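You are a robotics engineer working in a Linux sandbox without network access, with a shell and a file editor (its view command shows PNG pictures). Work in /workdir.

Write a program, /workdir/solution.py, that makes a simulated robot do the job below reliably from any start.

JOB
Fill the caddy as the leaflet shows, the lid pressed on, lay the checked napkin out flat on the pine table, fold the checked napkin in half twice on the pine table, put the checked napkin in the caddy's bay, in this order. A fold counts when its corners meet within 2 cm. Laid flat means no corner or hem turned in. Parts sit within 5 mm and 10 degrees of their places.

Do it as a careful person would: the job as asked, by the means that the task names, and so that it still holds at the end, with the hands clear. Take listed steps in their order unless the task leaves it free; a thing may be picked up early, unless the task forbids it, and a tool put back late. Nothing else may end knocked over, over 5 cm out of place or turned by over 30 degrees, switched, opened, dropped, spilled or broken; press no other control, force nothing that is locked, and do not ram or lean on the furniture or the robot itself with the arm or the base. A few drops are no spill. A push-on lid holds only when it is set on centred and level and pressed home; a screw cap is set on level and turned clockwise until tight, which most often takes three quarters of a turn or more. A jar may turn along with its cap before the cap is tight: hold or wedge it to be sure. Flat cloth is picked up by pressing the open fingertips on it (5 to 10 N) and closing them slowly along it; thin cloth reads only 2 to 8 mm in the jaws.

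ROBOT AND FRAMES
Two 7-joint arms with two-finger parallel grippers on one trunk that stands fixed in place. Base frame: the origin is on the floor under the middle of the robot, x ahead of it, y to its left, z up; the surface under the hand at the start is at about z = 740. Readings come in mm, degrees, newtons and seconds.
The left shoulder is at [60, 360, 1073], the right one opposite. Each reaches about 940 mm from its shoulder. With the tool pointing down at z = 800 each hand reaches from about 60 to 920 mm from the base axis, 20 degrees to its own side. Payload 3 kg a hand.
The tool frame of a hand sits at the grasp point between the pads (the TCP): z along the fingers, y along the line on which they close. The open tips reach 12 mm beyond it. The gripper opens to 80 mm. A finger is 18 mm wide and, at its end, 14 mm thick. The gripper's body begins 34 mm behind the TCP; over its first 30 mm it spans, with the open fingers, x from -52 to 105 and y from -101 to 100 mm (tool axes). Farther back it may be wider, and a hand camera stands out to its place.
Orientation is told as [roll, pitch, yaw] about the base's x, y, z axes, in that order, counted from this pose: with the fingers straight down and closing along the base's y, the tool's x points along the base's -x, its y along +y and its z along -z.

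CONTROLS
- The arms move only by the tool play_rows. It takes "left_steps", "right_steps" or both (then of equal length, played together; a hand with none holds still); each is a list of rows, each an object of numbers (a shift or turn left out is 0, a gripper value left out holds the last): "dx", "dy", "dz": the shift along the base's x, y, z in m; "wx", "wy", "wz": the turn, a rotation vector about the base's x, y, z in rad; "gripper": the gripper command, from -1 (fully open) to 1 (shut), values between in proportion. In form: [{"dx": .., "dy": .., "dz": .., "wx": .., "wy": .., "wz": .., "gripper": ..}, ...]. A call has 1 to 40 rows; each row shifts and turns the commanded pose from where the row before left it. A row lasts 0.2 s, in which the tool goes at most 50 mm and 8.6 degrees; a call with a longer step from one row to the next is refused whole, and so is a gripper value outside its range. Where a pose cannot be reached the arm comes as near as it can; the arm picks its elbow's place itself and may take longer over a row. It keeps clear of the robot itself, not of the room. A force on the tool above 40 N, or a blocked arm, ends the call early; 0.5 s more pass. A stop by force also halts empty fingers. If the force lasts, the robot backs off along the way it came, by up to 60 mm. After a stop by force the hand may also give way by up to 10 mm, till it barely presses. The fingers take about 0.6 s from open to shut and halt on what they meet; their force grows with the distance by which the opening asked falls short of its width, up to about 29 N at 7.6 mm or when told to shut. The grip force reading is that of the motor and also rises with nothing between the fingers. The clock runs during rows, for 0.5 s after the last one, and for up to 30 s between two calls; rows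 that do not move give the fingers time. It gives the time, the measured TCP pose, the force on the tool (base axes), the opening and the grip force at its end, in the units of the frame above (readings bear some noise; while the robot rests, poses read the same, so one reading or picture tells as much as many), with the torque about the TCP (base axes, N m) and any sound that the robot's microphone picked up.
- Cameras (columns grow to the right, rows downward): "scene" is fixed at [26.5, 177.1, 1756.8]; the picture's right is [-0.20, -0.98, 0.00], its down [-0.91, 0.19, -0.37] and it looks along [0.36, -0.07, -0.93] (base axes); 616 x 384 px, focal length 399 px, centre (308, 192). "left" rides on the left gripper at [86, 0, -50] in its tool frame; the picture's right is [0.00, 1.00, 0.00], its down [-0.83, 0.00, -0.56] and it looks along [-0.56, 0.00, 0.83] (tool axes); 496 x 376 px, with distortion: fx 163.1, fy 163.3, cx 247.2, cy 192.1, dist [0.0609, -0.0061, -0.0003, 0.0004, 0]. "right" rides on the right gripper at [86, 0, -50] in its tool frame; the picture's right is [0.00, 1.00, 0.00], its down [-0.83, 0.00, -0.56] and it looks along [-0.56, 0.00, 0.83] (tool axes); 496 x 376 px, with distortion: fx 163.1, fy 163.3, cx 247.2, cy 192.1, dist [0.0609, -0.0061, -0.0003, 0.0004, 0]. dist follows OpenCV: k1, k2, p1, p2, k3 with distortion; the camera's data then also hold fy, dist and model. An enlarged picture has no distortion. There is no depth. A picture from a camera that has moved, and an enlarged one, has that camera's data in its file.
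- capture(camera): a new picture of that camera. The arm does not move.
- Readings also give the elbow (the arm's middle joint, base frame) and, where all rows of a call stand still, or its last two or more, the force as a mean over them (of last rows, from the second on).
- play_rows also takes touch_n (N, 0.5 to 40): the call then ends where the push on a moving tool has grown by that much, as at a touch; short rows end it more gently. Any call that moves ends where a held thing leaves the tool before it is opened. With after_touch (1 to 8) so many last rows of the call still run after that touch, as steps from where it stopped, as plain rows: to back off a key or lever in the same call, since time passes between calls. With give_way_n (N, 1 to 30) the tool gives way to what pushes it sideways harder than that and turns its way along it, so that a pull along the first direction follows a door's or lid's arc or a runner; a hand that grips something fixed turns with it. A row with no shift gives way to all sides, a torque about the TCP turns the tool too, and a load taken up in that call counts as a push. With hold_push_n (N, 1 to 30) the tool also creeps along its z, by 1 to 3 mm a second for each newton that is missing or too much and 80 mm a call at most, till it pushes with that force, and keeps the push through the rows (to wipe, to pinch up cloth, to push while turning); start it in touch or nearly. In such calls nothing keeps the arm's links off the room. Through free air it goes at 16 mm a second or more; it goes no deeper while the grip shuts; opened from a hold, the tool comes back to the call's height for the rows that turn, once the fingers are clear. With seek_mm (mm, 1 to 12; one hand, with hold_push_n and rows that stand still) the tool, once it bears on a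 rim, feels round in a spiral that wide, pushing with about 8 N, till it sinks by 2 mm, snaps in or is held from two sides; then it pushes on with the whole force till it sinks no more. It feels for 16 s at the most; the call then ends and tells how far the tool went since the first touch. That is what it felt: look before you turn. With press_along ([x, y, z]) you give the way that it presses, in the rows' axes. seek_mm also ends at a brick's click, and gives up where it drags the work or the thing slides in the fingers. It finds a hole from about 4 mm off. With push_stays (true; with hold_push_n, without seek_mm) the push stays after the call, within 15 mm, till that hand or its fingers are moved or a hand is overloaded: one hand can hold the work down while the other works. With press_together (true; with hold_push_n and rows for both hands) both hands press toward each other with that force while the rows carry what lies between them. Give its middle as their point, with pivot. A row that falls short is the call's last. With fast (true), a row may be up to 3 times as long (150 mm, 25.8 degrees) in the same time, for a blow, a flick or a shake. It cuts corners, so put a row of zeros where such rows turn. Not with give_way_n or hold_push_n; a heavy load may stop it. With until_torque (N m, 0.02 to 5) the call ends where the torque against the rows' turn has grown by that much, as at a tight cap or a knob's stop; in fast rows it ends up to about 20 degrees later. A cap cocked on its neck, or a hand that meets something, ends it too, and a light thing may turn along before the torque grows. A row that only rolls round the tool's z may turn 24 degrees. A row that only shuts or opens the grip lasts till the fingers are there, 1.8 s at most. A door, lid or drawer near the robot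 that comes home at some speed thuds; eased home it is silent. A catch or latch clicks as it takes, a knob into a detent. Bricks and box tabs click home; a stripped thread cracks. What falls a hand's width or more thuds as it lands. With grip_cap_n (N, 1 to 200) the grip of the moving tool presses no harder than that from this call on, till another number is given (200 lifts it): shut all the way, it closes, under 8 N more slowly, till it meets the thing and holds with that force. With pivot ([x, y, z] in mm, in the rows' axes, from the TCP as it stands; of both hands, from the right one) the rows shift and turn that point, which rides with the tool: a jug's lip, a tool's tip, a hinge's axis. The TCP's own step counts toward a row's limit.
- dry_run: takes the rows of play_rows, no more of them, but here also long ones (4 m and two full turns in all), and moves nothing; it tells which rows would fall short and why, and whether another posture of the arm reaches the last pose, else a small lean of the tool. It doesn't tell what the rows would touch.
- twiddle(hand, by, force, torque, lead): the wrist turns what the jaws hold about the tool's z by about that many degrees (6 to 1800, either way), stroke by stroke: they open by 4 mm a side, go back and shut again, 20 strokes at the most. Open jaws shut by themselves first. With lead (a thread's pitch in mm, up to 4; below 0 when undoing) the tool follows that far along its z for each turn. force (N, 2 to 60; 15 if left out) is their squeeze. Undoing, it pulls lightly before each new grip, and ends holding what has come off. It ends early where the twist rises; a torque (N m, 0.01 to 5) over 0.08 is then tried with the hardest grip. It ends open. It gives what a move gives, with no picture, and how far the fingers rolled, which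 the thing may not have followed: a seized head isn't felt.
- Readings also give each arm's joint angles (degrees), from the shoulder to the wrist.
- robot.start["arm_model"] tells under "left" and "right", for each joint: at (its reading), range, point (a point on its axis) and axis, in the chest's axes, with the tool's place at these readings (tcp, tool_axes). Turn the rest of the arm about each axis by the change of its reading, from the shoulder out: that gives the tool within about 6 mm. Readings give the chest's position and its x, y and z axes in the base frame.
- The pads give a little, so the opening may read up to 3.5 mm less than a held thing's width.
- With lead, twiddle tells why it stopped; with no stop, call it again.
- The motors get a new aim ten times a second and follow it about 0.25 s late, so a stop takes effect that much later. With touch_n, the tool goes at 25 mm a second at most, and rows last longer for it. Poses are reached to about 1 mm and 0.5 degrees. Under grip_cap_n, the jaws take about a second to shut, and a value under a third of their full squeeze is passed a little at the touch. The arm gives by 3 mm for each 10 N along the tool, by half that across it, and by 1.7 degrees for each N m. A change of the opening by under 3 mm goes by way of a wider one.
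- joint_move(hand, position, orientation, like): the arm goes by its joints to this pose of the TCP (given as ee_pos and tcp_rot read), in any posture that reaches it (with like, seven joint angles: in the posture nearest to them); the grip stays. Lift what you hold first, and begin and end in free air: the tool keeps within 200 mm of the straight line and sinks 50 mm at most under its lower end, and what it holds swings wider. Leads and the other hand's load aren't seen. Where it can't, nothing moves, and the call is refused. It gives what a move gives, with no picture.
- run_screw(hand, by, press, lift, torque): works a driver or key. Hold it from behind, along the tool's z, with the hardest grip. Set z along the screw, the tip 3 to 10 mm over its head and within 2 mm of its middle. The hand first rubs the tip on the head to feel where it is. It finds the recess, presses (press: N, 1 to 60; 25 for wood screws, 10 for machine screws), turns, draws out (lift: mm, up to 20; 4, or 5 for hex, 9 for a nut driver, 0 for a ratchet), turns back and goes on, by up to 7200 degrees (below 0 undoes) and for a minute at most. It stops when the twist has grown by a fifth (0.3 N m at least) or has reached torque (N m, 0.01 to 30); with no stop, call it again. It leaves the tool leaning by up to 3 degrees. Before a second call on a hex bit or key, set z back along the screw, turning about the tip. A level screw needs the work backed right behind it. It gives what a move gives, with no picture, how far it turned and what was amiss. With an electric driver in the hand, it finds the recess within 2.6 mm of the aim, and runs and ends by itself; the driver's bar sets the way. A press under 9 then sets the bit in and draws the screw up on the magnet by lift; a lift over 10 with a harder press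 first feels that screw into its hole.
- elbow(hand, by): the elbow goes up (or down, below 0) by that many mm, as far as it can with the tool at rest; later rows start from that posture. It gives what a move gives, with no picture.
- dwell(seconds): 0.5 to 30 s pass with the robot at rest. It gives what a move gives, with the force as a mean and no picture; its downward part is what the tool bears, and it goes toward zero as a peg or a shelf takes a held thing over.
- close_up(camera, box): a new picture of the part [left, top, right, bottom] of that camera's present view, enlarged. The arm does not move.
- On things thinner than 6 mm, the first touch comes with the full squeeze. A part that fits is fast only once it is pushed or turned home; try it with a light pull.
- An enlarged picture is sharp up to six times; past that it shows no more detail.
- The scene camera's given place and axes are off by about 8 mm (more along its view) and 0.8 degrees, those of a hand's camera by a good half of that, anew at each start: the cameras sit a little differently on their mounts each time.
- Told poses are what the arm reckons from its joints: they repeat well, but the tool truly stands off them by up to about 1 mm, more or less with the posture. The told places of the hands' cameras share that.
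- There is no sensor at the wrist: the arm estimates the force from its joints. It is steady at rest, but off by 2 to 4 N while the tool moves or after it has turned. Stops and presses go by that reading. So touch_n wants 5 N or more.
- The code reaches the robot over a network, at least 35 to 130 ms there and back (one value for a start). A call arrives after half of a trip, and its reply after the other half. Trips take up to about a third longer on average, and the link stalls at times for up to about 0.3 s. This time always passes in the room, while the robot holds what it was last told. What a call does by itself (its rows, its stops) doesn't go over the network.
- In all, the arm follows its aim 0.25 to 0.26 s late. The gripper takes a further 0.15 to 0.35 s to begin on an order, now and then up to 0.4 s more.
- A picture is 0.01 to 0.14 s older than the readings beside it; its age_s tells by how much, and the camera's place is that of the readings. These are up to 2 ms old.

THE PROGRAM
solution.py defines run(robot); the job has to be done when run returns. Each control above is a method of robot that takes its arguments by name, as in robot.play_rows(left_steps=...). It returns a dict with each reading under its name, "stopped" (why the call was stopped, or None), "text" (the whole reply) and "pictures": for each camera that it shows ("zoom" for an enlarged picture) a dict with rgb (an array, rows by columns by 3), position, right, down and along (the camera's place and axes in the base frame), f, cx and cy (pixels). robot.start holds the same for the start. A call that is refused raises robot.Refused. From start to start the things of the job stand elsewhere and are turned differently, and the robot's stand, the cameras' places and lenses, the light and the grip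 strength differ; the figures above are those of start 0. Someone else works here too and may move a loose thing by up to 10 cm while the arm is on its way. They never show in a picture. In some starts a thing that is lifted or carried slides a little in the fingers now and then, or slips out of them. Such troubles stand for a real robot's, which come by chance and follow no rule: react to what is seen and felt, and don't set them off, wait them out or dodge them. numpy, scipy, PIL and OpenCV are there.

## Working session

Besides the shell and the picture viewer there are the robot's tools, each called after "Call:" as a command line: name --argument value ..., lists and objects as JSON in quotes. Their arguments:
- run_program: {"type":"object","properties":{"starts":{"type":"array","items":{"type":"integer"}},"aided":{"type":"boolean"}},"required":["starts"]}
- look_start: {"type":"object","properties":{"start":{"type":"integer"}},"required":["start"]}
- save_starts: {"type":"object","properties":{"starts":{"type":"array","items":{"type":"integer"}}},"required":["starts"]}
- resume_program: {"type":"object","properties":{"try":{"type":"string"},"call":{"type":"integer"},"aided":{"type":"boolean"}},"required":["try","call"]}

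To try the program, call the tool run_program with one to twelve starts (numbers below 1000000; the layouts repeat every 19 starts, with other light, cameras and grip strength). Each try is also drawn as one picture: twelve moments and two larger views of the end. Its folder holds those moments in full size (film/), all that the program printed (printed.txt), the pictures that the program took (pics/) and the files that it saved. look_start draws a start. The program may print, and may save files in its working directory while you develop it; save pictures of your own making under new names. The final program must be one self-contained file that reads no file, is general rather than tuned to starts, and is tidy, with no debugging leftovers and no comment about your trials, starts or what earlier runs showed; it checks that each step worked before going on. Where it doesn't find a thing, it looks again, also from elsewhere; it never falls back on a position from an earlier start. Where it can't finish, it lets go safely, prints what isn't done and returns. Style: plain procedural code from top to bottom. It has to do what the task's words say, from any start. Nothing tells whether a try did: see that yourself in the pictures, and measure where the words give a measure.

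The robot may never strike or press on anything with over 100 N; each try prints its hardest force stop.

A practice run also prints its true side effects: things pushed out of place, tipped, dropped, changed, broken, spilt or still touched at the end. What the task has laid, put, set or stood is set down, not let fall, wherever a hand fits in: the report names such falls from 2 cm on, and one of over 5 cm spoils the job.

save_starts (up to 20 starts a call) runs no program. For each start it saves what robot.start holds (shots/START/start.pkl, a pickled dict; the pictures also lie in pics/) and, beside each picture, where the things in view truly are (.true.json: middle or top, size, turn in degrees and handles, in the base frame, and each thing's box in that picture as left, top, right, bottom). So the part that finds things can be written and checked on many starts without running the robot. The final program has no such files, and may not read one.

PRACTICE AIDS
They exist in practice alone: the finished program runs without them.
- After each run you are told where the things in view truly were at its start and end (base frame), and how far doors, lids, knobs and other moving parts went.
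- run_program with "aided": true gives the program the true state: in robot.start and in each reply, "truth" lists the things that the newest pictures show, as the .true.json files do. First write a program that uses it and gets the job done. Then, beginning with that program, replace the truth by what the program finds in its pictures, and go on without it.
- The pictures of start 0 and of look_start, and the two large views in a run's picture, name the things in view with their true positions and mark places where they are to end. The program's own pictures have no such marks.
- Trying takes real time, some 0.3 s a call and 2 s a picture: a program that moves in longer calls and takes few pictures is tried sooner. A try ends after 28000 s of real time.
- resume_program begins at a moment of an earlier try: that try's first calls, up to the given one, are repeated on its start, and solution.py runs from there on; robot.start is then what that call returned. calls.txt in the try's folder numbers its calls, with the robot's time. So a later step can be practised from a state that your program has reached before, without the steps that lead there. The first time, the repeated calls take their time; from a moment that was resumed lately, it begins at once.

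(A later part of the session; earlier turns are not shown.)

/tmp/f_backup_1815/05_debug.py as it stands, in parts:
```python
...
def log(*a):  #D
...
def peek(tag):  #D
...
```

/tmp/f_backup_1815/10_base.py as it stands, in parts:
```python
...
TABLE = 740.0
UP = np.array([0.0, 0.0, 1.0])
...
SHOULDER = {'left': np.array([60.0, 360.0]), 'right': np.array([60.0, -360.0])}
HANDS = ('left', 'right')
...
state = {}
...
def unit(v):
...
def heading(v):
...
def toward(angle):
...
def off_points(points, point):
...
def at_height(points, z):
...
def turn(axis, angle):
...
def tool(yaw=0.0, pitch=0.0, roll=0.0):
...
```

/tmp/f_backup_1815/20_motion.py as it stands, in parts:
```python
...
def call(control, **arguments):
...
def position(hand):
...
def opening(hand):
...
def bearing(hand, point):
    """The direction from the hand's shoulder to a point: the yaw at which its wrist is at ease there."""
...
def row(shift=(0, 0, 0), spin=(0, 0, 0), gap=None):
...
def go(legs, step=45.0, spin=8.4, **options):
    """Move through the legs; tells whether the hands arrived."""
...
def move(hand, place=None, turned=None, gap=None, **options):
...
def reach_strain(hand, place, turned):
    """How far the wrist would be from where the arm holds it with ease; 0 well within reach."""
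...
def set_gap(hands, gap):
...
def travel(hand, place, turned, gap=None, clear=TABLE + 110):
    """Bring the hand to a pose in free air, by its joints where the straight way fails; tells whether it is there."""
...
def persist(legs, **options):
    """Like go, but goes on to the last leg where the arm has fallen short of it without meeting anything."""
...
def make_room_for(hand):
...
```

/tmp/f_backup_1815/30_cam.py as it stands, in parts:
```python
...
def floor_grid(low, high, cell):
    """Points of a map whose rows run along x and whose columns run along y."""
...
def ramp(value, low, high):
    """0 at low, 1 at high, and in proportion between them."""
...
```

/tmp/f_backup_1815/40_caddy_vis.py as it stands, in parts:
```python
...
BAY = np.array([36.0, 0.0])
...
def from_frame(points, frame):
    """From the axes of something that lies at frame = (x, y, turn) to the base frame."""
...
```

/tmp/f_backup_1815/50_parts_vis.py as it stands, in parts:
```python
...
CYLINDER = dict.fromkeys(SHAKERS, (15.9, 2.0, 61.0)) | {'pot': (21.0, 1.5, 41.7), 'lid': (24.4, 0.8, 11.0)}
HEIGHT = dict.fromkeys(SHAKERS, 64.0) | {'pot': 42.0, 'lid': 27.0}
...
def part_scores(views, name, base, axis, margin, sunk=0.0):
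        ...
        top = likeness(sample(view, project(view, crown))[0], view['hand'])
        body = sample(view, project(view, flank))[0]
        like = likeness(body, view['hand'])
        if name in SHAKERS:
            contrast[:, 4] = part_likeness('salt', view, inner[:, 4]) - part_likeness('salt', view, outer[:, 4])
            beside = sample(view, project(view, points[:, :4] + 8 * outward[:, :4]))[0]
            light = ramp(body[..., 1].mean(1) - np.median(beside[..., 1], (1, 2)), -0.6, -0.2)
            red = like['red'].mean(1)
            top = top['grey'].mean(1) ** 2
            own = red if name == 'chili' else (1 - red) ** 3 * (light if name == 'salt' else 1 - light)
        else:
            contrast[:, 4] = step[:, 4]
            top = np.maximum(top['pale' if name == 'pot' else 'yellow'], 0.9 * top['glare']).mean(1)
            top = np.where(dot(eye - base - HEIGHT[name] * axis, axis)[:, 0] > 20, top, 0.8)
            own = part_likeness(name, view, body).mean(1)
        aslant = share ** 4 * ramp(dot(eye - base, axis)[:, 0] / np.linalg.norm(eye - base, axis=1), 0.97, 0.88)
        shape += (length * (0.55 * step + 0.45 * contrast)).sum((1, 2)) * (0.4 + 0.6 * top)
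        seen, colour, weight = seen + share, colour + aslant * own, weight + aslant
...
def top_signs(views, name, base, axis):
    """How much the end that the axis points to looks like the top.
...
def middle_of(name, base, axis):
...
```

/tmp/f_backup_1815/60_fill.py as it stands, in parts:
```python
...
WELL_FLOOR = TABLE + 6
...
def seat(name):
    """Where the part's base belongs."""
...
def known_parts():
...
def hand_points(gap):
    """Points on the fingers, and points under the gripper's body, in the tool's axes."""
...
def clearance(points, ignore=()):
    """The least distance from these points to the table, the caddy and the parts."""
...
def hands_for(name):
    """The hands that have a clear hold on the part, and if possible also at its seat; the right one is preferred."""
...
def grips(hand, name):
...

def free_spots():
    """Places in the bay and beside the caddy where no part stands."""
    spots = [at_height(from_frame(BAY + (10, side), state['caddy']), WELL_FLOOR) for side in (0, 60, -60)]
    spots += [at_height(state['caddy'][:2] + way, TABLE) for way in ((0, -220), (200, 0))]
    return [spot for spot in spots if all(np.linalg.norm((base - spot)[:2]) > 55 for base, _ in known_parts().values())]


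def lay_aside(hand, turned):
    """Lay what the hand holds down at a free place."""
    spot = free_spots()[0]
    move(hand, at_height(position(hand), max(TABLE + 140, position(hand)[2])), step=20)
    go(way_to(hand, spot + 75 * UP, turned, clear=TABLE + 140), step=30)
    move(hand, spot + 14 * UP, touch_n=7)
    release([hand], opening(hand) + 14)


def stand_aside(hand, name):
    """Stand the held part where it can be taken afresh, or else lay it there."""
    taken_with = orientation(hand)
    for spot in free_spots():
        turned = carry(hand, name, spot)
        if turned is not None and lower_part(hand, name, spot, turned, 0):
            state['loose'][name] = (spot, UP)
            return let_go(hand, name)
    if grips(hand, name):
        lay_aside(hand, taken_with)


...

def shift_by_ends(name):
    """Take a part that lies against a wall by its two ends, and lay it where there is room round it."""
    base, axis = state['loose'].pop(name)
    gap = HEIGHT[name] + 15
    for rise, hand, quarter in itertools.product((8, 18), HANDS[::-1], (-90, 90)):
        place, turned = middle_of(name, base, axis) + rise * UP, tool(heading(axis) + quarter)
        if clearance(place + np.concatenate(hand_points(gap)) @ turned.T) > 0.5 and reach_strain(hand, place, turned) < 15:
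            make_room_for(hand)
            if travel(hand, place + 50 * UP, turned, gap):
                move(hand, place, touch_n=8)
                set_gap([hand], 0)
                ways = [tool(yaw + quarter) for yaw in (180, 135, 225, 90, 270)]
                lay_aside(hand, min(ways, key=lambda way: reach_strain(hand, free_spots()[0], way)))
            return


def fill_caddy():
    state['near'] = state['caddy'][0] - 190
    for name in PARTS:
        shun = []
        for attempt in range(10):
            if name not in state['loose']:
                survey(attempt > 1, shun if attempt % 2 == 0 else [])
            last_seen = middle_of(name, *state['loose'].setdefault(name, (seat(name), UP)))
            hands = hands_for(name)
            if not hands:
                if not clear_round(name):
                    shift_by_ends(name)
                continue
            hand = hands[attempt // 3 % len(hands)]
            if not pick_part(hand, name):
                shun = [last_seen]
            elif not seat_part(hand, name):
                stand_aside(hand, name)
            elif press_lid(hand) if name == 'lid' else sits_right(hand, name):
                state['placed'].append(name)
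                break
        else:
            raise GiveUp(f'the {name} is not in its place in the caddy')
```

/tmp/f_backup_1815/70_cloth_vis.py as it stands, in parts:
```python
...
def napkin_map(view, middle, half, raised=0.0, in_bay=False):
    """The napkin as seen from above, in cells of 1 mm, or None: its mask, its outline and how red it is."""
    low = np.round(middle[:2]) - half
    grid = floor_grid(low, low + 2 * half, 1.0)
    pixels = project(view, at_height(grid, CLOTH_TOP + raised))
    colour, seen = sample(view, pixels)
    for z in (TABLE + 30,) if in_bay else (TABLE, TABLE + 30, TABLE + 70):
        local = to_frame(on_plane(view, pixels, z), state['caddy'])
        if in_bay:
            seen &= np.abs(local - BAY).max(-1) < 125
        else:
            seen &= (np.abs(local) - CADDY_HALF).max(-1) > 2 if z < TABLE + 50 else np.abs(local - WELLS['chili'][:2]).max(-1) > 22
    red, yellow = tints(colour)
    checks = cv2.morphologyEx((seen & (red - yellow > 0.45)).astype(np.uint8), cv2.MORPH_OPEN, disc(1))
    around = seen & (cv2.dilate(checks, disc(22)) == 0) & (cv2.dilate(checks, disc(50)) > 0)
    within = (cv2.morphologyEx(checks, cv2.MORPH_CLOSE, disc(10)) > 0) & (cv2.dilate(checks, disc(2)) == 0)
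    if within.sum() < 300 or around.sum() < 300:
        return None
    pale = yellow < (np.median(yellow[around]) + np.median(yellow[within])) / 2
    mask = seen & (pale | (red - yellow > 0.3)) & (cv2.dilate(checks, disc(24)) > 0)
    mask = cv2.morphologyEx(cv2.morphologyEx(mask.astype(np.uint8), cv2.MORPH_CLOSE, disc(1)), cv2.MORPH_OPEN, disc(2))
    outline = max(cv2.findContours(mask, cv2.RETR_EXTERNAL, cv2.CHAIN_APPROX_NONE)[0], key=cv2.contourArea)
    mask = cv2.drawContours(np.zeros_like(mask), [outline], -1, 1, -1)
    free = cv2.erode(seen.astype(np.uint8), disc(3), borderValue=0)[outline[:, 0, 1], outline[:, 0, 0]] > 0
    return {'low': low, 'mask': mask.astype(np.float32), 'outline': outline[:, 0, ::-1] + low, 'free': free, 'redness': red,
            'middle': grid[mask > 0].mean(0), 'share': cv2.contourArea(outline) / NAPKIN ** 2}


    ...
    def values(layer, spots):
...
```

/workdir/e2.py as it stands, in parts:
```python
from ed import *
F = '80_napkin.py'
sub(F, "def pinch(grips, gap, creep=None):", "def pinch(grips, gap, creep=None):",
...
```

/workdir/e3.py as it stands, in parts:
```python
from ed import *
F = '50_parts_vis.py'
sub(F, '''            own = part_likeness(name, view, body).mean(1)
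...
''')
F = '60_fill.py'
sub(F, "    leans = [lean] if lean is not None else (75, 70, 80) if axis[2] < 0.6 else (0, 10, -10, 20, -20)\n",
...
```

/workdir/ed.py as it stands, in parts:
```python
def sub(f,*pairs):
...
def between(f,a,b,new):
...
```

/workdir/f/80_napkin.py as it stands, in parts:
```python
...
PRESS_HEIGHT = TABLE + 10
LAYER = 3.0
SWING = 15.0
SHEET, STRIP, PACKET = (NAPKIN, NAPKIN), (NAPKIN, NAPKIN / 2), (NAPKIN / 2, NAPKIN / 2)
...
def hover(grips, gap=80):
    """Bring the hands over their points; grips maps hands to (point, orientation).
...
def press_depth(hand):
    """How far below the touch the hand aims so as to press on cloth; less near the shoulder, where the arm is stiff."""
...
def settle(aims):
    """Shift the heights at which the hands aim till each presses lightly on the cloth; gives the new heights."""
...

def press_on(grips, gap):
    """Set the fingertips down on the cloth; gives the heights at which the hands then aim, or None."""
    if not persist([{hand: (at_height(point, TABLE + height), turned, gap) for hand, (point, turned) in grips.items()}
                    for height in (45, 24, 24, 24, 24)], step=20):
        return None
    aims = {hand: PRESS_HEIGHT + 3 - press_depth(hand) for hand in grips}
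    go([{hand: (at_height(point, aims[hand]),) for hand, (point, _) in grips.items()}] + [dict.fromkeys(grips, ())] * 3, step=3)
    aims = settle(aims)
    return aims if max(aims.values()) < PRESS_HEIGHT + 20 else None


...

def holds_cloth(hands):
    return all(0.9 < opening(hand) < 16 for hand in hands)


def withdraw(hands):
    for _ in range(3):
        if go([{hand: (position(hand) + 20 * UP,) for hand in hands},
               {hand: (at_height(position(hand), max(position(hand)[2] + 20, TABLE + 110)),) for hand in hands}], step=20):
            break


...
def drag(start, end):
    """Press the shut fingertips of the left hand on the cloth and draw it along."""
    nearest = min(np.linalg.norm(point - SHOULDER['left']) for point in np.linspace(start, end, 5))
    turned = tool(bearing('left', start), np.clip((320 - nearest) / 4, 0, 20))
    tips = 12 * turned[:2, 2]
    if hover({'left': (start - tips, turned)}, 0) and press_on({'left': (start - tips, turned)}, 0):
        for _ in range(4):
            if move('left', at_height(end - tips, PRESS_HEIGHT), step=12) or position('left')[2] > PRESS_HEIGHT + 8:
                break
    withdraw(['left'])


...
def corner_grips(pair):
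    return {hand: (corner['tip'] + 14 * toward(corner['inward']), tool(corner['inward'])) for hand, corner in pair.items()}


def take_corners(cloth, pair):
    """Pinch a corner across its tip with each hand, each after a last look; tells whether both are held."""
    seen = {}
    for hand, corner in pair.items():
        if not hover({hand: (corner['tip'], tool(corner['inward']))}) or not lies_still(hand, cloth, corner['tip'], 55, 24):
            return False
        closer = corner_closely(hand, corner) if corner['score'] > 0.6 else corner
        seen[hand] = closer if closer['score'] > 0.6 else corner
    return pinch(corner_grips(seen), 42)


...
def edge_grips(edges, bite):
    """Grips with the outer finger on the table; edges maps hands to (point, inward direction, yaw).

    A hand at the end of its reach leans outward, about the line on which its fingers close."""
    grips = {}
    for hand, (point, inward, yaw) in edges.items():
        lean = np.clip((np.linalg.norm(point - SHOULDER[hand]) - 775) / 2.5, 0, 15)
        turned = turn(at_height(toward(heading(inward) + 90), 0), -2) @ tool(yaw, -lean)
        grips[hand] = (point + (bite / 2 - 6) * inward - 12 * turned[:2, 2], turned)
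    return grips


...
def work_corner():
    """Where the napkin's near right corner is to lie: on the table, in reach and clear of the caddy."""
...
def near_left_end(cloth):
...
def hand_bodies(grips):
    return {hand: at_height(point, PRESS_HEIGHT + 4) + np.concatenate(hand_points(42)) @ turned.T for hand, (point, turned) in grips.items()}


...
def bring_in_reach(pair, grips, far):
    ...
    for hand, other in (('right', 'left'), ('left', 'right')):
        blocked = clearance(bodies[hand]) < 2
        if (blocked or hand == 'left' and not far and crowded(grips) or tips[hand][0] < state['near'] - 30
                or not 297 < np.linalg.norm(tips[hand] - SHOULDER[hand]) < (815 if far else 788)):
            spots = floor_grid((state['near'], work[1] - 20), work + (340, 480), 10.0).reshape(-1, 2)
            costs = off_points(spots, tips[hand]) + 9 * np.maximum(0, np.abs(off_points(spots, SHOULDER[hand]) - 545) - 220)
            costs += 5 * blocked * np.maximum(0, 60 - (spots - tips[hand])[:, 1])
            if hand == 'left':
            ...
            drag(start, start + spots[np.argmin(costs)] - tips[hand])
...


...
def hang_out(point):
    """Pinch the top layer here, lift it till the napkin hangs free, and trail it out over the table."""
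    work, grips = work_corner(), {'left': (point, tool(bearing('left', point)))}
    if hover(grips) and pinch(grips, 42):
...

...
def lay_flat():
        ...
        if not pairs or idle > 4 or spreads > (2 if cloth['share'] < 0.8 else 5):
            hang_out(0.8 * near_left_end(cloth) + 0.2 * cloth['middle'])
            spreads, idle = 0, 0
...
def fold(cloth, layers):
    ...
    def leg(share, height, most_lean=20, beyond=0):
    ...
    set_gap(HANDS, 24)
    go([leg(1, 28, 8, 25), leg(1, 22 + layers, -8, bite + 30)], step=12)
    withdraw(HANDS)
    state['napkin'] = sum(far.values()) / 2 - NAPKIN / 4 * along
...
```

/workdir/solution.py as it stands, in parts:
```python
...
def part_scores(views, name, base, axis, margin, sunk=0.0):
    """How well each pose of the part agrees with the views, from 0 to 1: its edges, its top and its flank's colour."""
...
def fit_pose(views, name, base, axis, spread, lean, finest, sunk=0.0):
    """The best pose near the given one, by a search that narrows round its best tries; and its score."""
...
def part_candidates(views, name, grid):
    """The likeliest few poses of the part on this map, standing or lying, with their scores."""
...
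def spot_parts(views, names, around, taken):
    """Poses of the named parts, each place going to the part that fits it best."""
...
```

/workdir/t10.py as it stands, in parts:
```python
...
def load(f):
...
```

View /workdir/v/a.png

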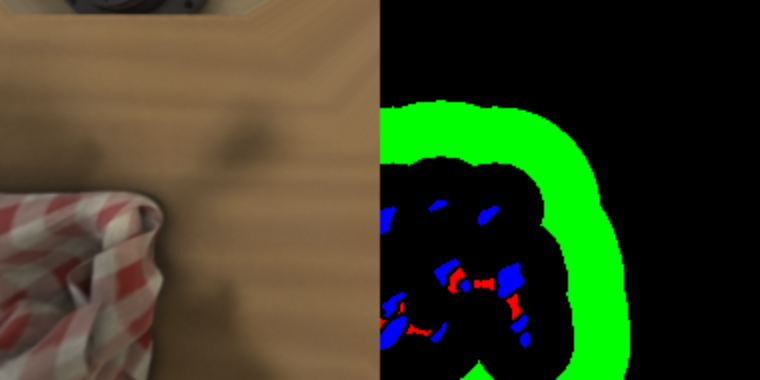

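```bash
cd /workdir && cat fs.py; python3 fs.py 048; python3 fs.py 062; python3 fs.py 06[01]; python3 fs.py 05
```

```text
import sys,glob,re,numpy as np
# fold statistics: corner offsets at each look after FLAT
for d in sorted(glob.glob('runs/'+sys.argv[1]+'*')):
    L=open(d+'/log.txt').read().split('\n'); print('==',d[5:],*[l.split()[0]+':'+l.split()[1] for l in L if re.search(r'FILLED|FLAT|DONE|GIVEUP',l)])
    on=False
    for i,l in enumerate(L):
        if 'FLAT' in l: on=True
        if 'corners' in l: on=False
        if not on: continue
        m=re.search(r'TRUE (\w+) (\[\[.*\]\])',l)
        if ' pinch ' in l: print('     ',l.strip(),end='')
        if m and m.group(1) in('look','bay','landed'):
            c=np.array(eval(m.group(2)),float); D=np.linalg.norm(c[:,None]-c,axis=-1)
            q=next((x for x in L[i:i+6] if 'QUAD' in x),'') if m.group(1)!='landed' else ''
            q=' '.join(q.split()[3:]).replace('.0,',',').replace('.0]',']')
            if D.max()<120: s='max %d '%D.max()+str((c-c.mean(0)).round().astype(int).tolist()).replace(' ','')
            else:
                s=' '.join('%d-%d:%s'%(a,b,str((c[a]-c[b]).astype(int).tolist()).replace(' ','')) for a in range(4) for b in range(a) if D[a,b]<100)
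            print('\n  ',l.split()[0],m.group(1),s,'|',q,end='')
    print()
== 048_start76 216.8:FILLED 311.7:FLAT 794.8:GIVEUP
      340.0 pinch 1.6 1.9
   347.7 landed 2-1:[-24,5,34] 3-0:[-18,-10,44] | 
   363.8 look 2-1:[-30,2,12] 3-0:[-30,-12,27] | [329,162,319,148] [2,5,7,0] 7.18 0.49 weave 0.38
   368.7 bay 2-1:[-30,2,12] 3-0:[-30,-12,27] | 
   371.2 look 2-1:[-30,2,12] 3-0:[-30,-12,27] |       393.4 pinch 1.9
   406.9 look 2-0:[-52,37,-1] | 
== 048_start78 186.5:FILLED 632.8:FLAT 818.2:DONE
      667.3 pinch 1.7 1.7
   675.1 landed 2-1:[15,-5,-36] 3-0:[10,-12,-22] | 
   688.7 look 2-1:[1,-3,-5] 3-0:[1,-8,1] | [328,160,327,159] [1,2,1,1] 2.82 0.51 weave 0.81
   707.8 look 2-1:[-3,-2,-5] 3-0:[-8,-2,1] | [163,327,158,330] [3,0,1,3] 3.34 0.51 weave 0.83      740.9 pinch 2.3 7.6
   750.0 landed max 44 [[17,0,-14],[-13,5,18],[-14,-2,8],[9,-2,-12]] | 
   762.2 look max 14 [[4,0,-3],[7,3,2],[-7,-1,4],[-4,-2,-2]] | [161,161,157,163] [2,3,2,1] 2.8 0.25 weave 0.77
   787.6 look max 14 [[-1,4,-3],[-3,7,1],[1,-7,4],[2,-4,-3]] | [160,153,166,162] [2,1,0,2] 4.32 0.25 weave 0.85      808.8 pinch 2.1
   818.2 bay max 40 [[-2,8,-2],[-6,10,2],[11,-26,6],[-3,8,-4]] | [160,167,170,151] [2,2,9,1] 8.76 0.26 weave 0.22
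== 048_start81 197.6:FILLED 424.8:FLAT 623.2:DONE
      460.0 pinch 1.6 1.6
   468.2 landed 2-1:[20,-5,-19] 3-0:[18,-5,-35] | 
   480.8 look 2-1:[-1,-1,-3] 3-0:[-1,-4,-1] | [330,160,323,159] [4,2,1,1] 3.62 0.51 weave 0.88
   500.1 look 2-1:[-2,0,-3] 3-0:[-3,1,0] | [160,324,160,325] [1,1,1,1] 2.34 0.51 weave 0.89      544.9 pinch 3.1 2.3
   554.4 landed max 48 [[17,-4,-16],[-14,6,20],[-16,0,13],[13,-3,-17]] | 
   567.1 look max 11 [[-2,0,-2],[6,3,0],[0,-4,3],[-4,1,-2]] | [160,163,160,163] [1,1,3,5] 5.11 0.25 weave 0.93
   591.0 look max 11 [[0,-2,-2],[-3,6,0],[3,0,4],[-1,-5,-2]] | [165,161,162,160] [1,7,4,0] 7.07 0.25 weave 0.92      613.6 pinch 5.9
   623.2 bay max 24 [[0,7,0],[-2,3,4],[6,-17,-3],[-2,6,-1]] | [159,172,164,154] [1,4,10,1] 10.36 0.25 weave 0.34
== 048_start83 213.8:FILLED 313.3:FLAT 794.4:FLAT 980.9:DONE
      345.9 pinch 0.0 2.0
   357.1 look  | [317,327,322,312] [1,2,4,0] 4.41 1.0 weave 0.78      396.7 pinch 2.4 2.4
   405.6 landed 2-1:[-23,5,39] 3-0:[-20,-6,20] | 
   419.0 look 2-1:[13,2,5] 3-0:[3,-4,11] | [325,164,323,158] [0,4,1,0] 3.91 0.51 weave 0.9
   441.7 look 2-1:[0,-13,5] 3-0:[-5,-2,11] | [161,321,164,328] [2,1,3,2] 3.14 0.51 weave 0.86      476.9 pinch 2.4 2.0
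   485.4 landed 2-0:[-34,-14,31] 3-0:[-5,-4,9] 3-2:[29,10,-22] | 
   503.8 look 2-0:[60,15,11] 3-0:[-1,-4,6] 3-2:[-61,-19,-5] | [167,178,157,189] [9,1,4,2] 9.39 0.29 weave 0.01
   510.1 bay 2-0:[60,15,11] 3-0:[-1,-4,6] 3-2:[-61,-19,-5] | 
   512.3 look 2-0:[60,15,11] 3-0:[-1,-4,6] 3-2:[-61,-19,-5] |       538.0 pinch 2.0
   551.7 look 2-0:[-41,62,18] 3-0:[35,81,8] 3-2:[76,19,-10] |       826.9 pinch 1.6 10.0
   835.0 landed 1-0:[-24,-13,25] 3-2:[26,4,-31] | 
   848.7 look 1-0:[-13,-14,9] 3-2:[8,6,1] | [327,159,320,159] [2,3,0,1] 3.59 0.51 weave 0.84
   868.8 look 1-0:[-15,13,9] 3-2:[6,-9,1] | [161,322,159,322] [1,0,1,0] 4.0 0.5 weave 0.86      911.5 pinch 2.4 2.8
   919.0 landed max 55 [[20,-8,-24],[2,2,-15],[-10,6,21],[-10,0,18]] | 
   931.9 look max 21 [[6,-5,-6],[-11,6,0],[8,2,0],[-2,-3,6]] | [161,160,158,162] [1,3,2,7] 6.9 0.25 weave 0.67
   955.2 look max 21 [[6,6,-5],[-6,-11,1],[-2,8,-1],[3,-3,6]] | [160,157,164,163] [2,1,5,2] 5.46 0.25 weave 0.86      971.2 pinch 7.2
   980.9 bay max 21 [[5,5,-4],[-7,-12,-1],[-1,8,2],[3,-1,4]] | [160,159,163,162] [2,3,5,1] 5.12 0.25 weave 0.81
== 048_start85 204.8:FILLED 482.2:FLAT 669.9:DONE
      518.8 pinch 1.8 1.8
   526.5 landed 2-1:[23,-12,-22] 3-0:[20,-1,-37] | 
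   538.3 look 2-1:[7,-10,-11] 3-0:[0,-2,-4] | [329,160,324,161] [2,2,1,2] 2.28 0.51 weave 0.88
   557.6 look 2-1:[-10,-7,-10] 3-0:[-3,0,-4] | [161,323,159,328] [2,1,0,1] 2.55 0.51 weave 0.9      596.6 pinch 9.6 2.1
   604.1 landed max 50 [[15,-6,-17],[-13,12,20],[-14,-2,17],[13,-4,-20]] | 
   615.5 look max 16 [[4,-2,-3],[3,5,-2],[-8,-2,8],[2,0,-3]] | [163,160,159,166] [2,2,3,6] 5.84 0.26 weave 0.89
   638.8 look max 16 [[2,4,-3],[-4,3,-2],[2,-8,8],[0,2,-3]] | [161,160,166,163] [1,1,6,2] 6.39 0.26 weave 0.9      660.3 pinch 2.1
   669.9 bay max 30 [[2,8,-2],[-7,4,-1],[4,-20,8],[0,8,-4]] | [159,164,170,155] [1,1,5,1] 5.25 0.26 weave 0.7
== 048_start86 497.7:FILLED 666.7:FLAT 847.7:DONE
      700.7 pinch 1.5 1.7
   708.7 landed 2-1:[20,0,-24] 3-0:[17,-3,-30] | 
   720.6 look 2-1:[2,0,-1] 3-0:[1,-2,-1] | [328,161,326,160] [3,3,1,4] 3.77 0.51 weave 0.88
   740.2 look 2-1:[1,-3,0] 3-0:[0,-1,-1] | [162,325,162,330] [5,1,2,3] 4.87 0.52 weave 0.84      774.8 pinch 2.7 2.3
   782.6 landed max 50 [[13,-4,-19],[-11,6,24],[-15,1,14],[12,-4,-19]] | 
   795.3 look max 14 [[3,0,-1],[3,4,2],[-9,-4,2],[3,0,-2]] | [162,160,161,160] [1,1,4,6] 5.94 0.25 weave 0.87
   819.8 look max 13 [[0,2,-2],[-4,4,2],[4,-8,2],[0,2,-2]] | [161,162,163,162] [1,2,7,1] 7.12 0.26 weave 0.85      838.0 pinch 2.5
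   847.7 bay max 25 [[-1,4,0],[-6,4,4],[8,-16,-2],[-2,6,-1]] | [159,168,167,157] [2,0,11,1] 11.25 0.26 weave 0.85
== 048_start87 195.0:FILLED 472.7:FLAT 654.0:DONE
      509.2 pinch 1.6 1.7
   516.8 landed 2-1:[21,-2,-21] 3-0:[18,-8,-29] | 
   528.7 look 2-1:[11,0,-6] 3-0:[7,-9,1] | [326,161,324,155] [3,1,7,8] 7.81 0.5 weave 0.87
   548.9 look 2-1:[-1,-11,-6] 3-0:[-8,-8,0] | [156,324,161,331] [9,2,1,10] 10.03 0.5 weave 0.78      586.5 pinch 2.6 2.2
   594.0 landed max 45 [[18,-1,-15],[-13,8,17],[-14,-1,14],[8,-7,-15]] | 
   605.9 look max 14 [[6,2,-2],[2,6,-1],[-6,-4,2],[-2,-4,0]] | [160,161,157,164] [3,1,6,9] 9.11 0.25 weave 0.79
   628.9 look max 14 [[-2,7,-1],[-6,3,-1],[4,-6,2],[4,-3,0]] | [162,159,164,158] [1,6,10,1] 9.51 0.25 weave 0.85      644.8 pinch 2.3
   654.0 bay max 17 [[0,6,1],[-8,2,0],[6,-10,0],[2,2,0]] | [161,162,165,156] [2,2,7,0] 6.53 0.25 weave 0.66
== 048_start88 194.1:FILLED 670.9:GIVEUP

== 048_start89 178.7:FILLED 549.7:FLAT 757.1:DONE
      594.6 pinch 2.1 1.8
   602.6 landed 1-0:[18,-2,-35] 3-2:[-19,10,30] | 
   618.1 look 1-0:[2,-1,0] 3-2:[-1,7,5] | [326,161,320,159] [2,3,3,1] 3.5 0.5 weave 0.9
   639.5 look 1-0:[-1,-2,0] 3-2:[7,4,3] | [158,322,159,321] [3,2,1,3] 3.11 0.5 weave 0.87      681.4 pinch 2.1 8.5
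   689.3 landed max 47 [[18,0,-14],[17,-2,-14],[-14,-1,12],[-20,2,14]] | 
   702.4 look max 12 [[-2,3,-5],[-4,0,-5],[1,-3,6],[4,1,4]] | [163,160,161,162] [2,1,9,2] 8.53 0.25 weave 0.53
   727.2 look max 13 [[-3,-2,-5],[0,-4,-5],[4,1,6],[0,4,4]] | [163,163,163,163] [1,9,1,1] 9.38 0.26 weave 0.55      747.0 pinch 2.5
   757.1 bay max 23 [[-4,4,-5],[-2,3,-5],[10,-12,4],[-4,4,7]] | [161,173,165,156] [1,3,11,0] 10.57 0.26 weave 0.71
== 048_start91 229.8:FILLED 455.9:GIVEUP

== 048_start92 212.5:GIVEUP

== 048_start94 211.2:FILLED 704.5:FLAT 1086.0:GIVEUP
      740.4 pinch 1.9 1.9
   748.2 landed 2-1:[-25,0,37] 3-0:[-22,-11,36] | 
   762.2 look 2-1:[-12,0,3] 3-0:[-12,-8,4] | [331,162,323,162] [2,1,1,1] 4.23 0.52 weave 0.86
   784.3 look 2-1:[0,12,3] 3-0:[-6,13,4] | [164,328,165,327] [2,1,0,3] 4.89 0.53 weave 0.82      831.8 pinch 2.6 8.9
   839.4 landed 2-0:[-39,5,37] 3-0:[-7,14,3] 3-2:[32,9,-34] | 
   851.5 look 2-0:[11,11,11] 3-0:[-6,14,1] 3-2:[-17,3,-10] | [163,165,159,165] [2,4,7,8] 8.08 0.26 weave 0.01
   856.5 bay 2-0:[11,11,11] 3-0:[-6,14,1] 3-2:[-17,3,-10] | 
   858.6 look 2-0:[11,11,11] 3-0:[-6,14,1] 3-2:[-17,3,-10] |       883.6 pinch 2.2
   902.4 look 2-1:[77,-12,-26] 3-0:[42,33,0] | 
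== 062_start101 190.2:FILLED 350.2:FLAT 503.5:DONE
      372.3 pinch 1.7 1.7
   380.3 landed 2-1:[-20,2,32] 3-0:[-17,8,26] | 
   393.0 look 2-1:[7,1,9] 3-0:[-6,6,5] | [323,159,320,163] [7,2,2,2] 7.41 0.51 weave 0.82
   414.6 look 2-1:[2,-7,8] 3-0:[6,6,5] | [162,321,157,322] [1,4,1,5] 4.68 0.5 weave 0.88      435.5 pinch 4.0 2.6
   443.1 landed max 48 [[10,0,-18],[-18,2,5],[-7,-7,27],[16,5,-13]] | 
   455.8 look max 18 [[-2,2,-4],[-4,0,11],[2,-8,-4],[5,6,-4]] | [158,163,166,160] [2,0,9,1] 8.59 0.25 weave 0.82
   482.0 look max 18 [[-1,-3,-4],[0,-4,11],[8,2,-4],[-6,4,-4]] | [164,168,161,157] [0,10,1,2] 9.79 0.26 weave 0.91      494.0 pinch 3.0
   503.5 bay max 18 [[-3,1,-5],[1,-6,11],[7,1,-2],[-5,4,-3]] | [160,164,160,155] [4,6,1,3] 6.08 0.25 weave 0.83
== 062_start103 200.0:FILLED 270.0:FLAT 902.1:GIVEUP
      311.5 pinch 0.0 2.0
   321.6 look  | [324,321,321,317] [3,0,7,1] 6.8 1.0 weave 0.7      351.5 pinch 0.0 1.8
   362.0 look  | [325,322,321,318] [4,1,7,0] 7.22 1.0 weave 0.72      402.6 pinch 0.0 1.8
   413.2 look  | 
   418.5 bay  | 
   421.6 look  |       438.2 pinch 2.0
   451.8 look 2-0:[-13,25,8] 3-0:[-7,-50,3] 3-2:[6,-75,-5] | 
== 062_start105 409.0:GIVEUP

== 062_start107 290.5:GIVEUP

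== 062_start109 171.9:FILLED 901.4:GIVEUP

== 062_start110 221.6:FILLED 955.6:GIVEUP

== 062_start111 185.7:FILLED 900.4:GIVEUP

== 062_start112 217.4:FILLED 933.2:GIVEUP

== 062_start95 193.8:FILLED 927.9:GIVEUP

== 062_start96 205.5:FILLED 821.4:GIVEUP

== 062_start98 192.6:FILLED 910.7:GIVEUP

== 062_start99 181.8:FILLED 562.5:GIVEUP

== 060_start58 258.0:FILLED

== 061_start58 87.0:FILLED 105.6:FLAT
      127.5 pinch 1.6 2.0
   135.8 landed 2-1:[-23,0,25] 3-0:[-19,0,24] | 
   149.4 look 2-1:[7,1,14] 3-0:[2,5,2] | [325,158,323,164] [2,3,1,3] 4.23 0.51 weave 0.88
   171.9 look 2-1:[1,-7,14] 3-0:[5,-3,1] | [168,324,158,327] [4,2,2,1] 5.27 0.52 weave 0.85      192.3 pinch 2.8 8.4
   201.1 landed max 46 [[13,-1,-15],[-15,13,5],[-10,-7,25],[12,-4,-14]] | 
   214.2 look max 31 [[-10,0,-4],[13,12,11],[7,-10,-4],[-11,-2,-3]] | [162,170,154,160] [3,2,2,4] 4.8 0.25 weave 0.21
== 050_start58 258.0:FILLED

== 051_start58 258.0:FILLED

== 052_start58 258.0:FILLED

== 053_start58 258.0:FILLED

== 054_start58 258.0:FILLED

== 055_start58 258.0:FILLED

== 056_start58 258.0:FILLED

== 057_start58 258.0:FILLED

== 058_start58 258.0:FILLED

== 059_start58 258.0:FILLED
```

```bash
cd /workdir && ls shots | head -30 | tr '\n' ' '; ls shots/0 shots/0/pics; python3 - <<'E'
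import json,glob
for s in range(19):
    T={}
    for f in glob.glob('shots/%d/pics/*.true.json'%s):
        d=json.load(open(f))
        for t in (d if isinstance(d,list) else d.get('things',d.get('truth',[]))): T[t['name']]=t
    if not T: continue
    c=T['supper caddy']['centre']
    parts=[(n[:4],[int(x) for x in t['centre'][:2]]) for n,t in T.items() if ('shaker' in n and 'board' not in n or 'pot' in n)]
    top=max(parts,key=lambda p:p[1][1])
    n=T['checked napkin']
    print(s,'caddy',[int(x) for x in c[:2]],'top part',top,'rel',top[1][1]-int(c[1]),'napkin',[[int(x) for x in p[:2]] for p in n['own_corners']], 'leaflet',[int(x) for x in T.get('caddy leaflet',{}).get('centre',[0,0])[:2]])
E
```

```text
0 1 10 11 12 13 14 15 16 17 18 2 3 4 5 6 7 8 9 shots/0:
pics
start.pkl

shots/0/pics:
000_left.json
000_left.png
000_left.true.json
000_right.json
000_right.png
000_right.true.json
000_scene.json
000_scene.png
000_scene.true.json
0 caddy [495, -41] top part ('butt', [286, 191]) rel 232 napkin [[479, 393], [528, 325], [481, 238], [339, 461]] leaflet [846, 238]
1 caddy [545, -141] top part ('chil', [321, 58]) rel 199 napkin [[571, 241], [617, 161], [542, 89], [450, 322]] leaflet [917, 127]
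2 caddy [595, -91] top part ('chil', [404, 106]) rel 197 napkin [[524, 254], [596, 212], [490, 101], [365, 300]] leaflet [0, 0]
3 caddy [495, -141] top part ('chil', [322, 65]) rel 206 napkin [[460, 203], [522, 127], [435, 25], [324, 224]] leaflet [890, 123]
4 caddy [544, -106] top part ('butt', [427, 111]) rel 217 napkin [[588, 322], [623, 239], [554, 177], [468, 418]] leaflet [0, 0]
5 caddy [586, -82] top part ('chil', [466, 111]) rel 193 napkin [[589, 281], [639, 206], [578, 124], [431, 329]] leaflet [0, 0]
6 caddy [548, -150] top part ('chil', [305, 29]) rel 179 napkin [[584, 255], [640, 205], [558, 131], [460, 323]] leaflet [899, 111]
7 caddy [545, -41] top part ('pepp', [398, 147]) rel 188 napkin [[563, 352], [618, 285], [550, 188], [442, 408]] leaflet [893, 189]
8 caddy [545, -91] top part ('chil', [323, 92]) rel 183 napkin [[591, 307], [641, 222], [581, 155], [453, 373]] leaflet [904, 130]
9 caddy [547, -180] top part ('salt', [390, 18]) rel 198 napkin [[508, 154], [553, 84], [498, 14], [358, 227]] leaflet [865, 54]
10 caddy [543, -201] top part ('salt', [366, 25]) rel 226 napkin [[560, 173], [602, 145], [515, 40], [441, 237]] leaflet [866, 28]
11 caddy [539, -142] top part ('pepp', [346, 122]) rel 264 napkin [[552, 281], [615, 217], [587, 200], [391, 348]] leaflet [0, 0]
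12 caddy [595, -41] top part ('chil', [451, 182]) rel 223 napkin [[644, 355], [705, 296], [588, 259], [535, 434]] leaflet [0, 0]
13 caddy [495, 9] top part ('pepp', [363, 211]) rel 202 napkin [[442, 426], [490, 354], [413, 296], [307, 490]] leaflet [824, 240]
14 caddy [595, -91] top part ('salt', [413, 112]) rel 203 napkin [[576, 342], [618, 285], [543, 241], [453, 407]] leaflet [0, 0]
15 caddy [595, -71] top part ('butt', [373, 68]) rel 139 napkin [[529, 264], [577, 213], [498, 108], [393, 334]] leaflet [910, 131]
16 caddy [545, -191] top part ('salt', [320, 28]) rel 219 napkin [[591, 217], [641, 147], [576, 68], [459, 285]] leaflet [897, 65]
17 caddy [546, -88] top part ('chil', [371, 103]) rel 191 napkin [[528, 349], [576, 271], [480, 173], [365, 388]] leaflet [0, 0]
18 caddy [547, -158] top part ('butt', [422, 58]) rel 216 napkin [[568, 230], [620, 172], [549, 82], [409, 283]] leaflet [889, 107]
```

```bash
cd /workdir && cat ed.py && python3 - <<'E'
from ed import *
F='80_napkin.py'
between(F,'def press_on(grips, gap):','def holds_cloth(hands):','''def lower_to_cloth(grips, gap):
    return persist([{hand: (at_height(point, TABLE + height), turned, gap) for hand, (point, turned) in grips.items()}
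                    for height in (45, 24, 24, 24, 24)], step=20)


def press_on(grips, gap):
    """Set the fingertips down on the cloth; gives the heights at which the hands then aim, or None."""
    if not lower_to_cloth(grips, gap):
        return None
    aims = {hand: PRESS_HEIGHT + 3 - press_depth(hand) for hand in grips}
    go([{hand: (at_height(point, aims[hand]),) for hand, (point, _) in grips.items()}] + [dict.fromkeys(grips, ())] * 3, step=3)
    aims = settle(aims)
    return aims if max(aims.values()) < PRESS_HEIGHT + 20 else None


def bear_down(hands):
    """Let the hands sink along their fingers till each presses lightly."""
    call('play_rows', **{hand + '_steps': [row()] * 8 for hand in hands}, hold_push_n=PUSH)


def shutting(hand, creep):
    """Rows that shut the fingers slowly while the hand shifts by so much for every 4 mm."""
    gap = opening(hand)
    return [row(at_height(creep, 0), gap=width) for width in [*np.linspace(gap, 0, int(gap / 4 + 0.5) + 1)[1:], 0]]


def pinch_flat(grips, gap, creep):
    """Pinch with the fingertips flat on the cloth, all hands together."""
    aims = press_on(grips, gap)
    for _ in range(8) if aims else ():
        widest = max(grips, key=opening)
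        if not call('play_rows', **{hand + '_steps': shutting(widest, creep[hand]) for hand in grips})['stopped']:
            break
        aims = settle(aims)


def pinch_edgewise(hand, point, turned, gap, creep):
    """Pinch with the edges of the fingertips, while the arm keeps up the push by itself."""
    if lower_to_cloth({hand: (point, turned)}, gap):
        go([{hand: (at_height(point, PRESS_HEIGHT + 7),)}, {hand: ()}, {hand: ()}], step=3)
        bear_down([hand])
        for _ in range(3):
            if not call('play_rows', **{hand + '_steps': shutting(hand, creep)}, hold_push_n=PUSH)['stopped']:
                break


def eased(grips):
    """The same grips, but with the left hand leaning if it has room and is close to its shoulder.

    There the arm is so stiff that flat fingertips chatter on the table and lose the cloth."""
    point, turned = grips['left']
    if np.linalg.norm(point - SHOULDER['left']) > 385 or 'right' in grips and np.linalg.norm(point - grips['right'][0]) < 220:
        return grips
    leaning = turn(turned[:, 1], 20) @ turned
    return dict(grips, left=(point - 12 * leaning[:2, 2], leaning))


def pinch(grips, gap, creep=None):
    """Press the open fingertips on the cloth, shut them slowly and lift a little; tells whether all hold cloth.

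    With creep, each hand shifts as it shuts, so that its leading finger draws nothing back."""
    creep = creep or dict.fromkeys(grips, (0, 0))
    flat = {hand: (point, turned) for hand, (point, turned) in grips.items() if turned[2, 0] < 0.2}
    if flat:
        pinch_flat(flat, gap, creep)
    for hand in grips.keys() - flat.keys():
        pinch_edgewise(hand, *grips[hand], gap, creep[hand])
    set_gap(grips, 0)
    go([{hand: (at_height(position(hand), max(PRESS_HEIGHT + 20, position(hand)[2] + 13)),) for hand in grips}], step=10)
    log('pinch', *[opening(hand) for hand in grips], 'flat' if 'left' in flat else 'edge', int(np.linalg.norm(grips['left'][0] - SHOULDER['left'])))  #D
    return holds_cloth(grips)


''')
sub(F,"LAYER = 3.0\n","PUSH = 6.0\nLAYER = 3.0\n",
"""    if hover({'left': (start - tips, turned)}, 0) and press_on({'left': (start - tips, turned)}, 0):
        for _ in range(4):
            if move('left', at_height(end - tips, PRESS_HEIGHT), step=12) or position('left')[2] > PRESS_HEIGHT + 8:
                break
""","""    if hover({'left': (start - tips, turned)}, 0) and lower_to_cloth({'left': (start - tips, turned)}, 0):
        move('left', at_height(start - tips, PRESS_HEIGHT + 7), step=3)
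        bear_down(['left'])
        for _ in range(3):
            if not move('left', at_height(end - tips, position('left')[2]), step=12, hold_push_n=PUSH) and state['reading']['stopped']:
                continue
            break
""",
"    return {hand: (corner['tip'] + 14 * toward(corner['inward']), tool(corner['inward'])) for hand, corner in pair.items()}",
"    return eased({hand: (corner['tip'] + 14 * toward(corner['inward']), tool(corner['inward'])) for hand, corner in pair.items()})",
"        if not hover({hand: (corner['tip'], tool(corner['inward']))}) or","        if not hover({hand: (corner['tip'], corner_grips(pair)[hand][1])}) or",
"""        grips[hand] = (point + (bite / 2 - 6) * inward - 12 * turned[:2, 2], turned)
    return grips""","""        grips[hand] = (point + (bite / 2 - 6) * inward - 12 * turned[:2, 2], turned)
    return eased(grips)""",
"at_height(point, PRESS_HEIGHT + 4) + np.concatenate","at_height(point, PRESS_HEIGHT + 4) + np.concatenate",
"        blocked = clearance(bodies[hand]) < 2\n","        blocked = clearance(bodies[hand][bodies[hand][:, 2] > TABLE + 10]) < 2\n",
"""                or not 297 < np""","""                or np.linalg.norm(tips[hand] - SHOULDER[other]) < 280 or not 297 < np""",
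"floor_grid((state['near'], work[1] - 20)","floor_grid((state['near'] + 45, work[1] - 20)",
"""            costs += 5 * blocked""","""            costs += 9 * np.maximum(0, 330 - off_points(spots, SHOULDER[other])) + 5 * blocked""",
"    work, grips = work_corner(), {'left': (point, tool(bearing('left', point)))}","    work, grips = work_corner(), eased({'left': (point, tool(bearing('left', point)))})",
"            hang_out(0.8 * near_left_end(cloth) + 0.2 * cloth['middle'])","""            spots = 0.8 * cloth['outline'] + 0.2 * cloth['middle']
            hang_out(spots[np.argmax(spots @ toward(135) - 5 * np.maximum(0, 330 - off_points(spots, SHOULDER['left'])))])""",
"    go([leg(1, 28, 8, 25), leg(1, 22 + layers, -8, bite + 30)], step=12)\n","""    go([leg(1, 28, 8, 25), leg(1, 22 + layers, -8, 0.75 * bite + 19)], step=12)
    peek('stroked')  #D
    bear_down(HANDS)
    peek('pressed')  #D
""")
sub(F,"""        for _ in range(3):
            if not move('left', at_height(end - tips, position('left')[2]), step=12, hold_push_n=PUSH) and state['reading']['stopped']:
                continue
            break
""","""        for _ in range(3):
            move('left', at_height(end - tips, position('left')[2]), step=12, hold_push_n=PUSH)
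            if not state['reading']['stopped']:
                break
""")
sub('70_cloth_vis.py',"within.sum() < 300","within.sum() < 60")
sub('50_parts_vis.py',"            top = top['grey'].mean(1) ** 2\n","            top = np.maximum(top['grey'].mean(1) ** 2, 0.7 * ramp(axis[:, 2], 0.5, 0.3))\n")
between('60_fill.py','def free_spots():','def lay_aside','''def free_spots():
    """Places in the bay and beside the caddy, the freest first. A lying part needs more room round it than one that stands."""
    spots = [at_height(from_frame(BAY + (10, side), state['caddy']), WELL_FLOOR) for side in (0, 60, -60)]
    spots += [at_height(state['caddy'][:2] + way, TABLE) for way in ((0, -220), (200, -60), (-120, -260))]
    return sorted(spots, key=lambda spot: sum(max(0, (170 if axis[2] < 0.6 else 55) - np.linalg.norm((middle_of(name, base, axis) - spot)[:2]))
                                              for name, (base, axis) in known_parts().items()))


''')
sub('60_fill.py',"    for spot in free_spots():\n","    for spot in free_spots()[:4]:\n")
E
sed -i "s/w\[2:\]))\$/w[2:-2])+w[-2][0]+w[-1])/" ev.py; grep -n pinch ev.py; ./mk.sh; time python3 t10.py
```

```text
def sub(f,*pairs):
    s=open('/workdir/f/'+f).read()
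    for a,b in zip(pairs[::2],pairs[1::2]):
        assert a in s,(f,a); s=s.replace(a,b)
    open('/workdir/f/'+f,'w').write(s)
def between(f,a,b,new):
    s=open('/workdir/f/'+f).read(); i=s.index(a); j=s.index(b,i) if b else len(s)
    open('/workdir/f/'+f,'w').write(s[:i]+new+s[j:])
11:        elif w[1]=='pinch': out.append('p'+'/'.join('%.0f'%float(x) for x in w[2:-2])+w[-2][0]+w[-1])
1854 solution.py
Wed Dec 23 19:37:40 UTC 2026
runs/019_start39/k13_survey.pkl ['pepper missing']
runs/019_start39/k17_survey.pkl ['pepper e1060 tilt 80/90']
runs/019_start39/k20_survey.pkl ['pepper missing']
runs/019_start39/k23_survey.pkl ['pepper missing']
runs/019_start39/k26_survey.pkl ['pepper missing']
runs/019_start39/k29_survey.pkl ['pepper missing']
runs/019_start39/k33_survey.pkl ['pepper e1061 tilt 80/90']
runs/019_start42/k06_survey.pkl ['chili e12 tilt 0/0']
runs/019_start44/k03_survey.pkl ['salt e7 tilt 10/0']
runs/048_start86/k17_survey.pkl ['salt e6 tilt 0/180']
runs/048_start92/k18_survey.pkl ['pot e2 tilt 23/99']
runs/048_start83/k16_insp.pkl ['pot e4 tilt 0/0']
117
real	3m3.489s
user	5m56.523s
sys	0m4.506s
```

```bash
cd /workdir && sed -i 's/(200, -60), (-120, -260))/(200, -60), (-120, -220))/' f/60_fill.py && ./mk.sh && cat > t24.py <<'E'
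import pickle,glob,sys,time,numpy as np,cv2
import solution as s
s.log=lambda *a:None
def load(f):
    d=pickle.load(open(f,'rb')); s.state.update(d['state'])
    for v in d['views']+s.state.get('survey',[]): v['colour']=np.log(cv2.GaussianBlur(v['rgb'].astype(np.float32),(0,0),0.7)+8)
    return d
if __name__=='__main__':
  for f in ['062_start105/k06_insp','062_start105/k13_insp','062_start105/k10_insp','048_start86/k06_insp']:
    d=load('runs/%s.pkl'%f); name=d['name']; views=d['views']; middle=s.middle_of(name,d['base'],d['axis'])
    print(f,name, s.state['truth'].get('salt shaker',{}).get('centre'))
    for b,a,sc in s.part_candidates(views,name,s.floor_grid(middle[:2]-48,middle[:2]+49,4.0)):
        print('  ',s.middle_of(name,b,a).round(1),a.round(2),round(sc,2))
  for f in ['062_start105/k07_fin','062_start105/k14_fin']:
    d=load('runs/%s.pkl'%f); print(s.part_scores(d['views'][-1:],d['name'],d['base'][None],d['axis'][None],2.5), s.fit_pose(d['views'],d['name'],d['base'],d['axis'],1.5,2.0,0.6))
  d=load('runs/062_start107/k31_re.pkl') if 0 else None
  f=sorted(glob.glob('runs/062_start107/k*_survey.pkl'))[2]; d=load(f); s.state['survey']=d['views']
  s.state['loose']=s.spot_parts(d['views'],['pepper','chili','pot','lid'],s.state['caddy'][:2],[s.seat('salt')]); print(s.state['loose'])
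  print(s.hands_for('pepper'))
  for n in ('pot','chili'):
    s.state['loose'].pop(n); sp=s.free_spots(); print(n,np.round(sp)); s.state['loose'][n]=(sp[0],s.UP); print(s.hands_for('pepper'))
E
python3 t24.py
```

```text
1854 solution.py
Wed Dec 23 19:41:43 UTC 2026
062_start105/k06_insp salt [366.0, 25.0, 756.0]
   [365.8  24.1 756.3] [-0.06  0.99  0.08] 0.65
   [365.8  22.3 756.5] [ 0.04 -1.   -0.  ] 0.7
   [365.6  32.6 768.8] [0. 0. 1.] 0.3
062_start105/k13_insp salt [366.0, 25.0, 756.0]
   [365.9  24.4 756.7] [-0.06  1.    0.07] 0.66
   [366.2  22.1 755.9] [ 0.02 -1.    0.04] 0.7
   [366.1  32.3 768.9] [0. 0. 1.] 0.31
062_start105/k10_insp salt [366.0, 25.0, 756.0]
   [755.4 -34.5 770.7] [0. 0. 1.] 0.45
   [761.8 -36.2 795. ] [ 0.48 -0.17  0.86] 0.39
   [777.9  28.1 768.3] [0. 0. 1.] 0.32
   [812.6 -10.5 793.5] [0. 0. 1.] 0.26
048_start86/k06_insp salt [366.0, 25.0, 756.0]
   [366.   23.2 758.6] [-0.01  1.   -0.02] 0.75
   [365.9  23.8 757.9] [-0.    1.   -0.01] 0.75
   [367.    7.9 774.2] [0. 0. 1.] 0.32
[0.52531426] (array([366.72245828,  -8.21549465, 755.79001649]), array([-0.01927646,  0.99977388, -0.00897834]), np.float64(0.5473922350600375))
[0.4975933] (array([366.85080376,  -7.93688509, 756.04547748]), array([-0.02247257,  0.99972999, -0.00590951]), np.float64(0.5541418862242462))
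{'pot': (array([422.57714984, -47.83851499, 751.20905836]), array([0., 0., 1.])), 'chili': (array([449.01305619, 181.48009038, 741.06598779]), array([0., 0., 1.])), 'lid': (array([ 432.86045022, -104.58452399,  753.10258   ]), array([0., 0., 1.])), 'pepper': (array([415.14135838,  63.8855545 , 759.14100866]), array([ 0.75440554, -0.64302238,  0.13188819]))}
[]
pot [[ 653.    8.  746.]
 [ 594. -260.  740.]
 [ 794. -100.  740.]
 [ 474. -260.  740.]
 [ 593.    6.  746.]
 [ 533.    4.  746.]]
[]
chili [[ 594. -260.  740.]
 [ 794. -100.  740.]
 [ 474. -260.  740.]
 [ 593.    6.  746.]
 [ 653.    8.  746.]
 [ 533.    4.  746.]]
[]
```

```bash
cd /workdir && python3 - <<'E'
from ed import *
between('60_fill.py','def shift_by_ends(name):','def fill_caddy','''def shift_lying(name):
    """Take a part that lies by a wall across its flank or by its two ends, and lay it where there is room round it."""
    base, axis = state['loose'].pop(name)
    ways = [(share, quarter, 2 * CYLINDER[name][0] + 15) for share in (0.5, 0.3, 0.7) for quarter in (0, 180)]
    ways += [(0.5, quarter, HEIGHT[name] + 15) for quarter in (-90, 90)]
    for rise, (share, quarter, gap), hand in itertools.product((4, 10, 18), ways, HANDS[::-1]):
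        place, turned = base + share * HEIGHT[name] * axis + rise * UP, tool(heading(axis) + quarter)
        if ((rise < 12 or quarter % 180) and reach_strain(hand, place, turned) < 15
                and clearance(place + np.concatenate(hand_points(gap)) @ turned.T) > 0.5):
            log('shift', hand, rise, share, quarter)  #D
            make_room_for(hand)
            if travel(hand, place + 50 * UP, turned, gap):
                move(hand, place, touch_n=8)
                set_gap([hand], 0)
                turns = [tool(yaw + quarter) for yaw in (180, 135, 225, 90, 270)]
                lay_aside(hand, min(turns, key=lambda turned: reach_strain(hand, free_spots()[0], turned)))
            return


''')
sub('60_fill.py','shift_by_ends(name)','shift_lying(name)')
E
./mk.sh; cat > t25.py <<'E'
from t24 import *
d=load('runs/062_start105/k06_insp.pkl'); name=d['name']; views=d['views']; middle=s.middle_of(name,d['base'],d['axis'])
for b,a,sc in s.part_candidates(views,name,s.floor_grid(middle[:2]-48,middle[:2]+49,4.0))[:2]:
    print(b.round(1),a.round(2),round(sc,2),[ (round(s.top_signs([v],name,b,a),2),round(s.top_signs([v],name,b+61*a,-a),2)) for v in views])
f=sorted(glob.glob('runs/062_start107/k*_survey.pkl'))[2]; d=load(f); s.state['survey']=d['views']
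s.state['loose']={'pepper':(np.array([415.1,63.9,759.1]),s.unit([0.754,-0.643,0.13]))}
s.log=print; s.make_room_for=lambda h:0; s.travel=lambda *a:False
s.shift_lying('pepper')
E
python3 t25.py
```

```text
1857 solution.py
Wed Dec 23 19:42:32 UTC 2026
[367.7  -7.7 753.7] [-0.06  0.99  0.08] 0.65 [(np.float32(0.52), np.float32(0.02)), (np.float32(0.05), np.float32(0.02))]
[364.5  54.3 756.6] [ 0.04 -1.   -0.  ] 0.7 [(np.float32(0.03), np.float32(0.56)), (np.float32(0.02), np.float32(0.27))]
shift right 4 0.5 0
```

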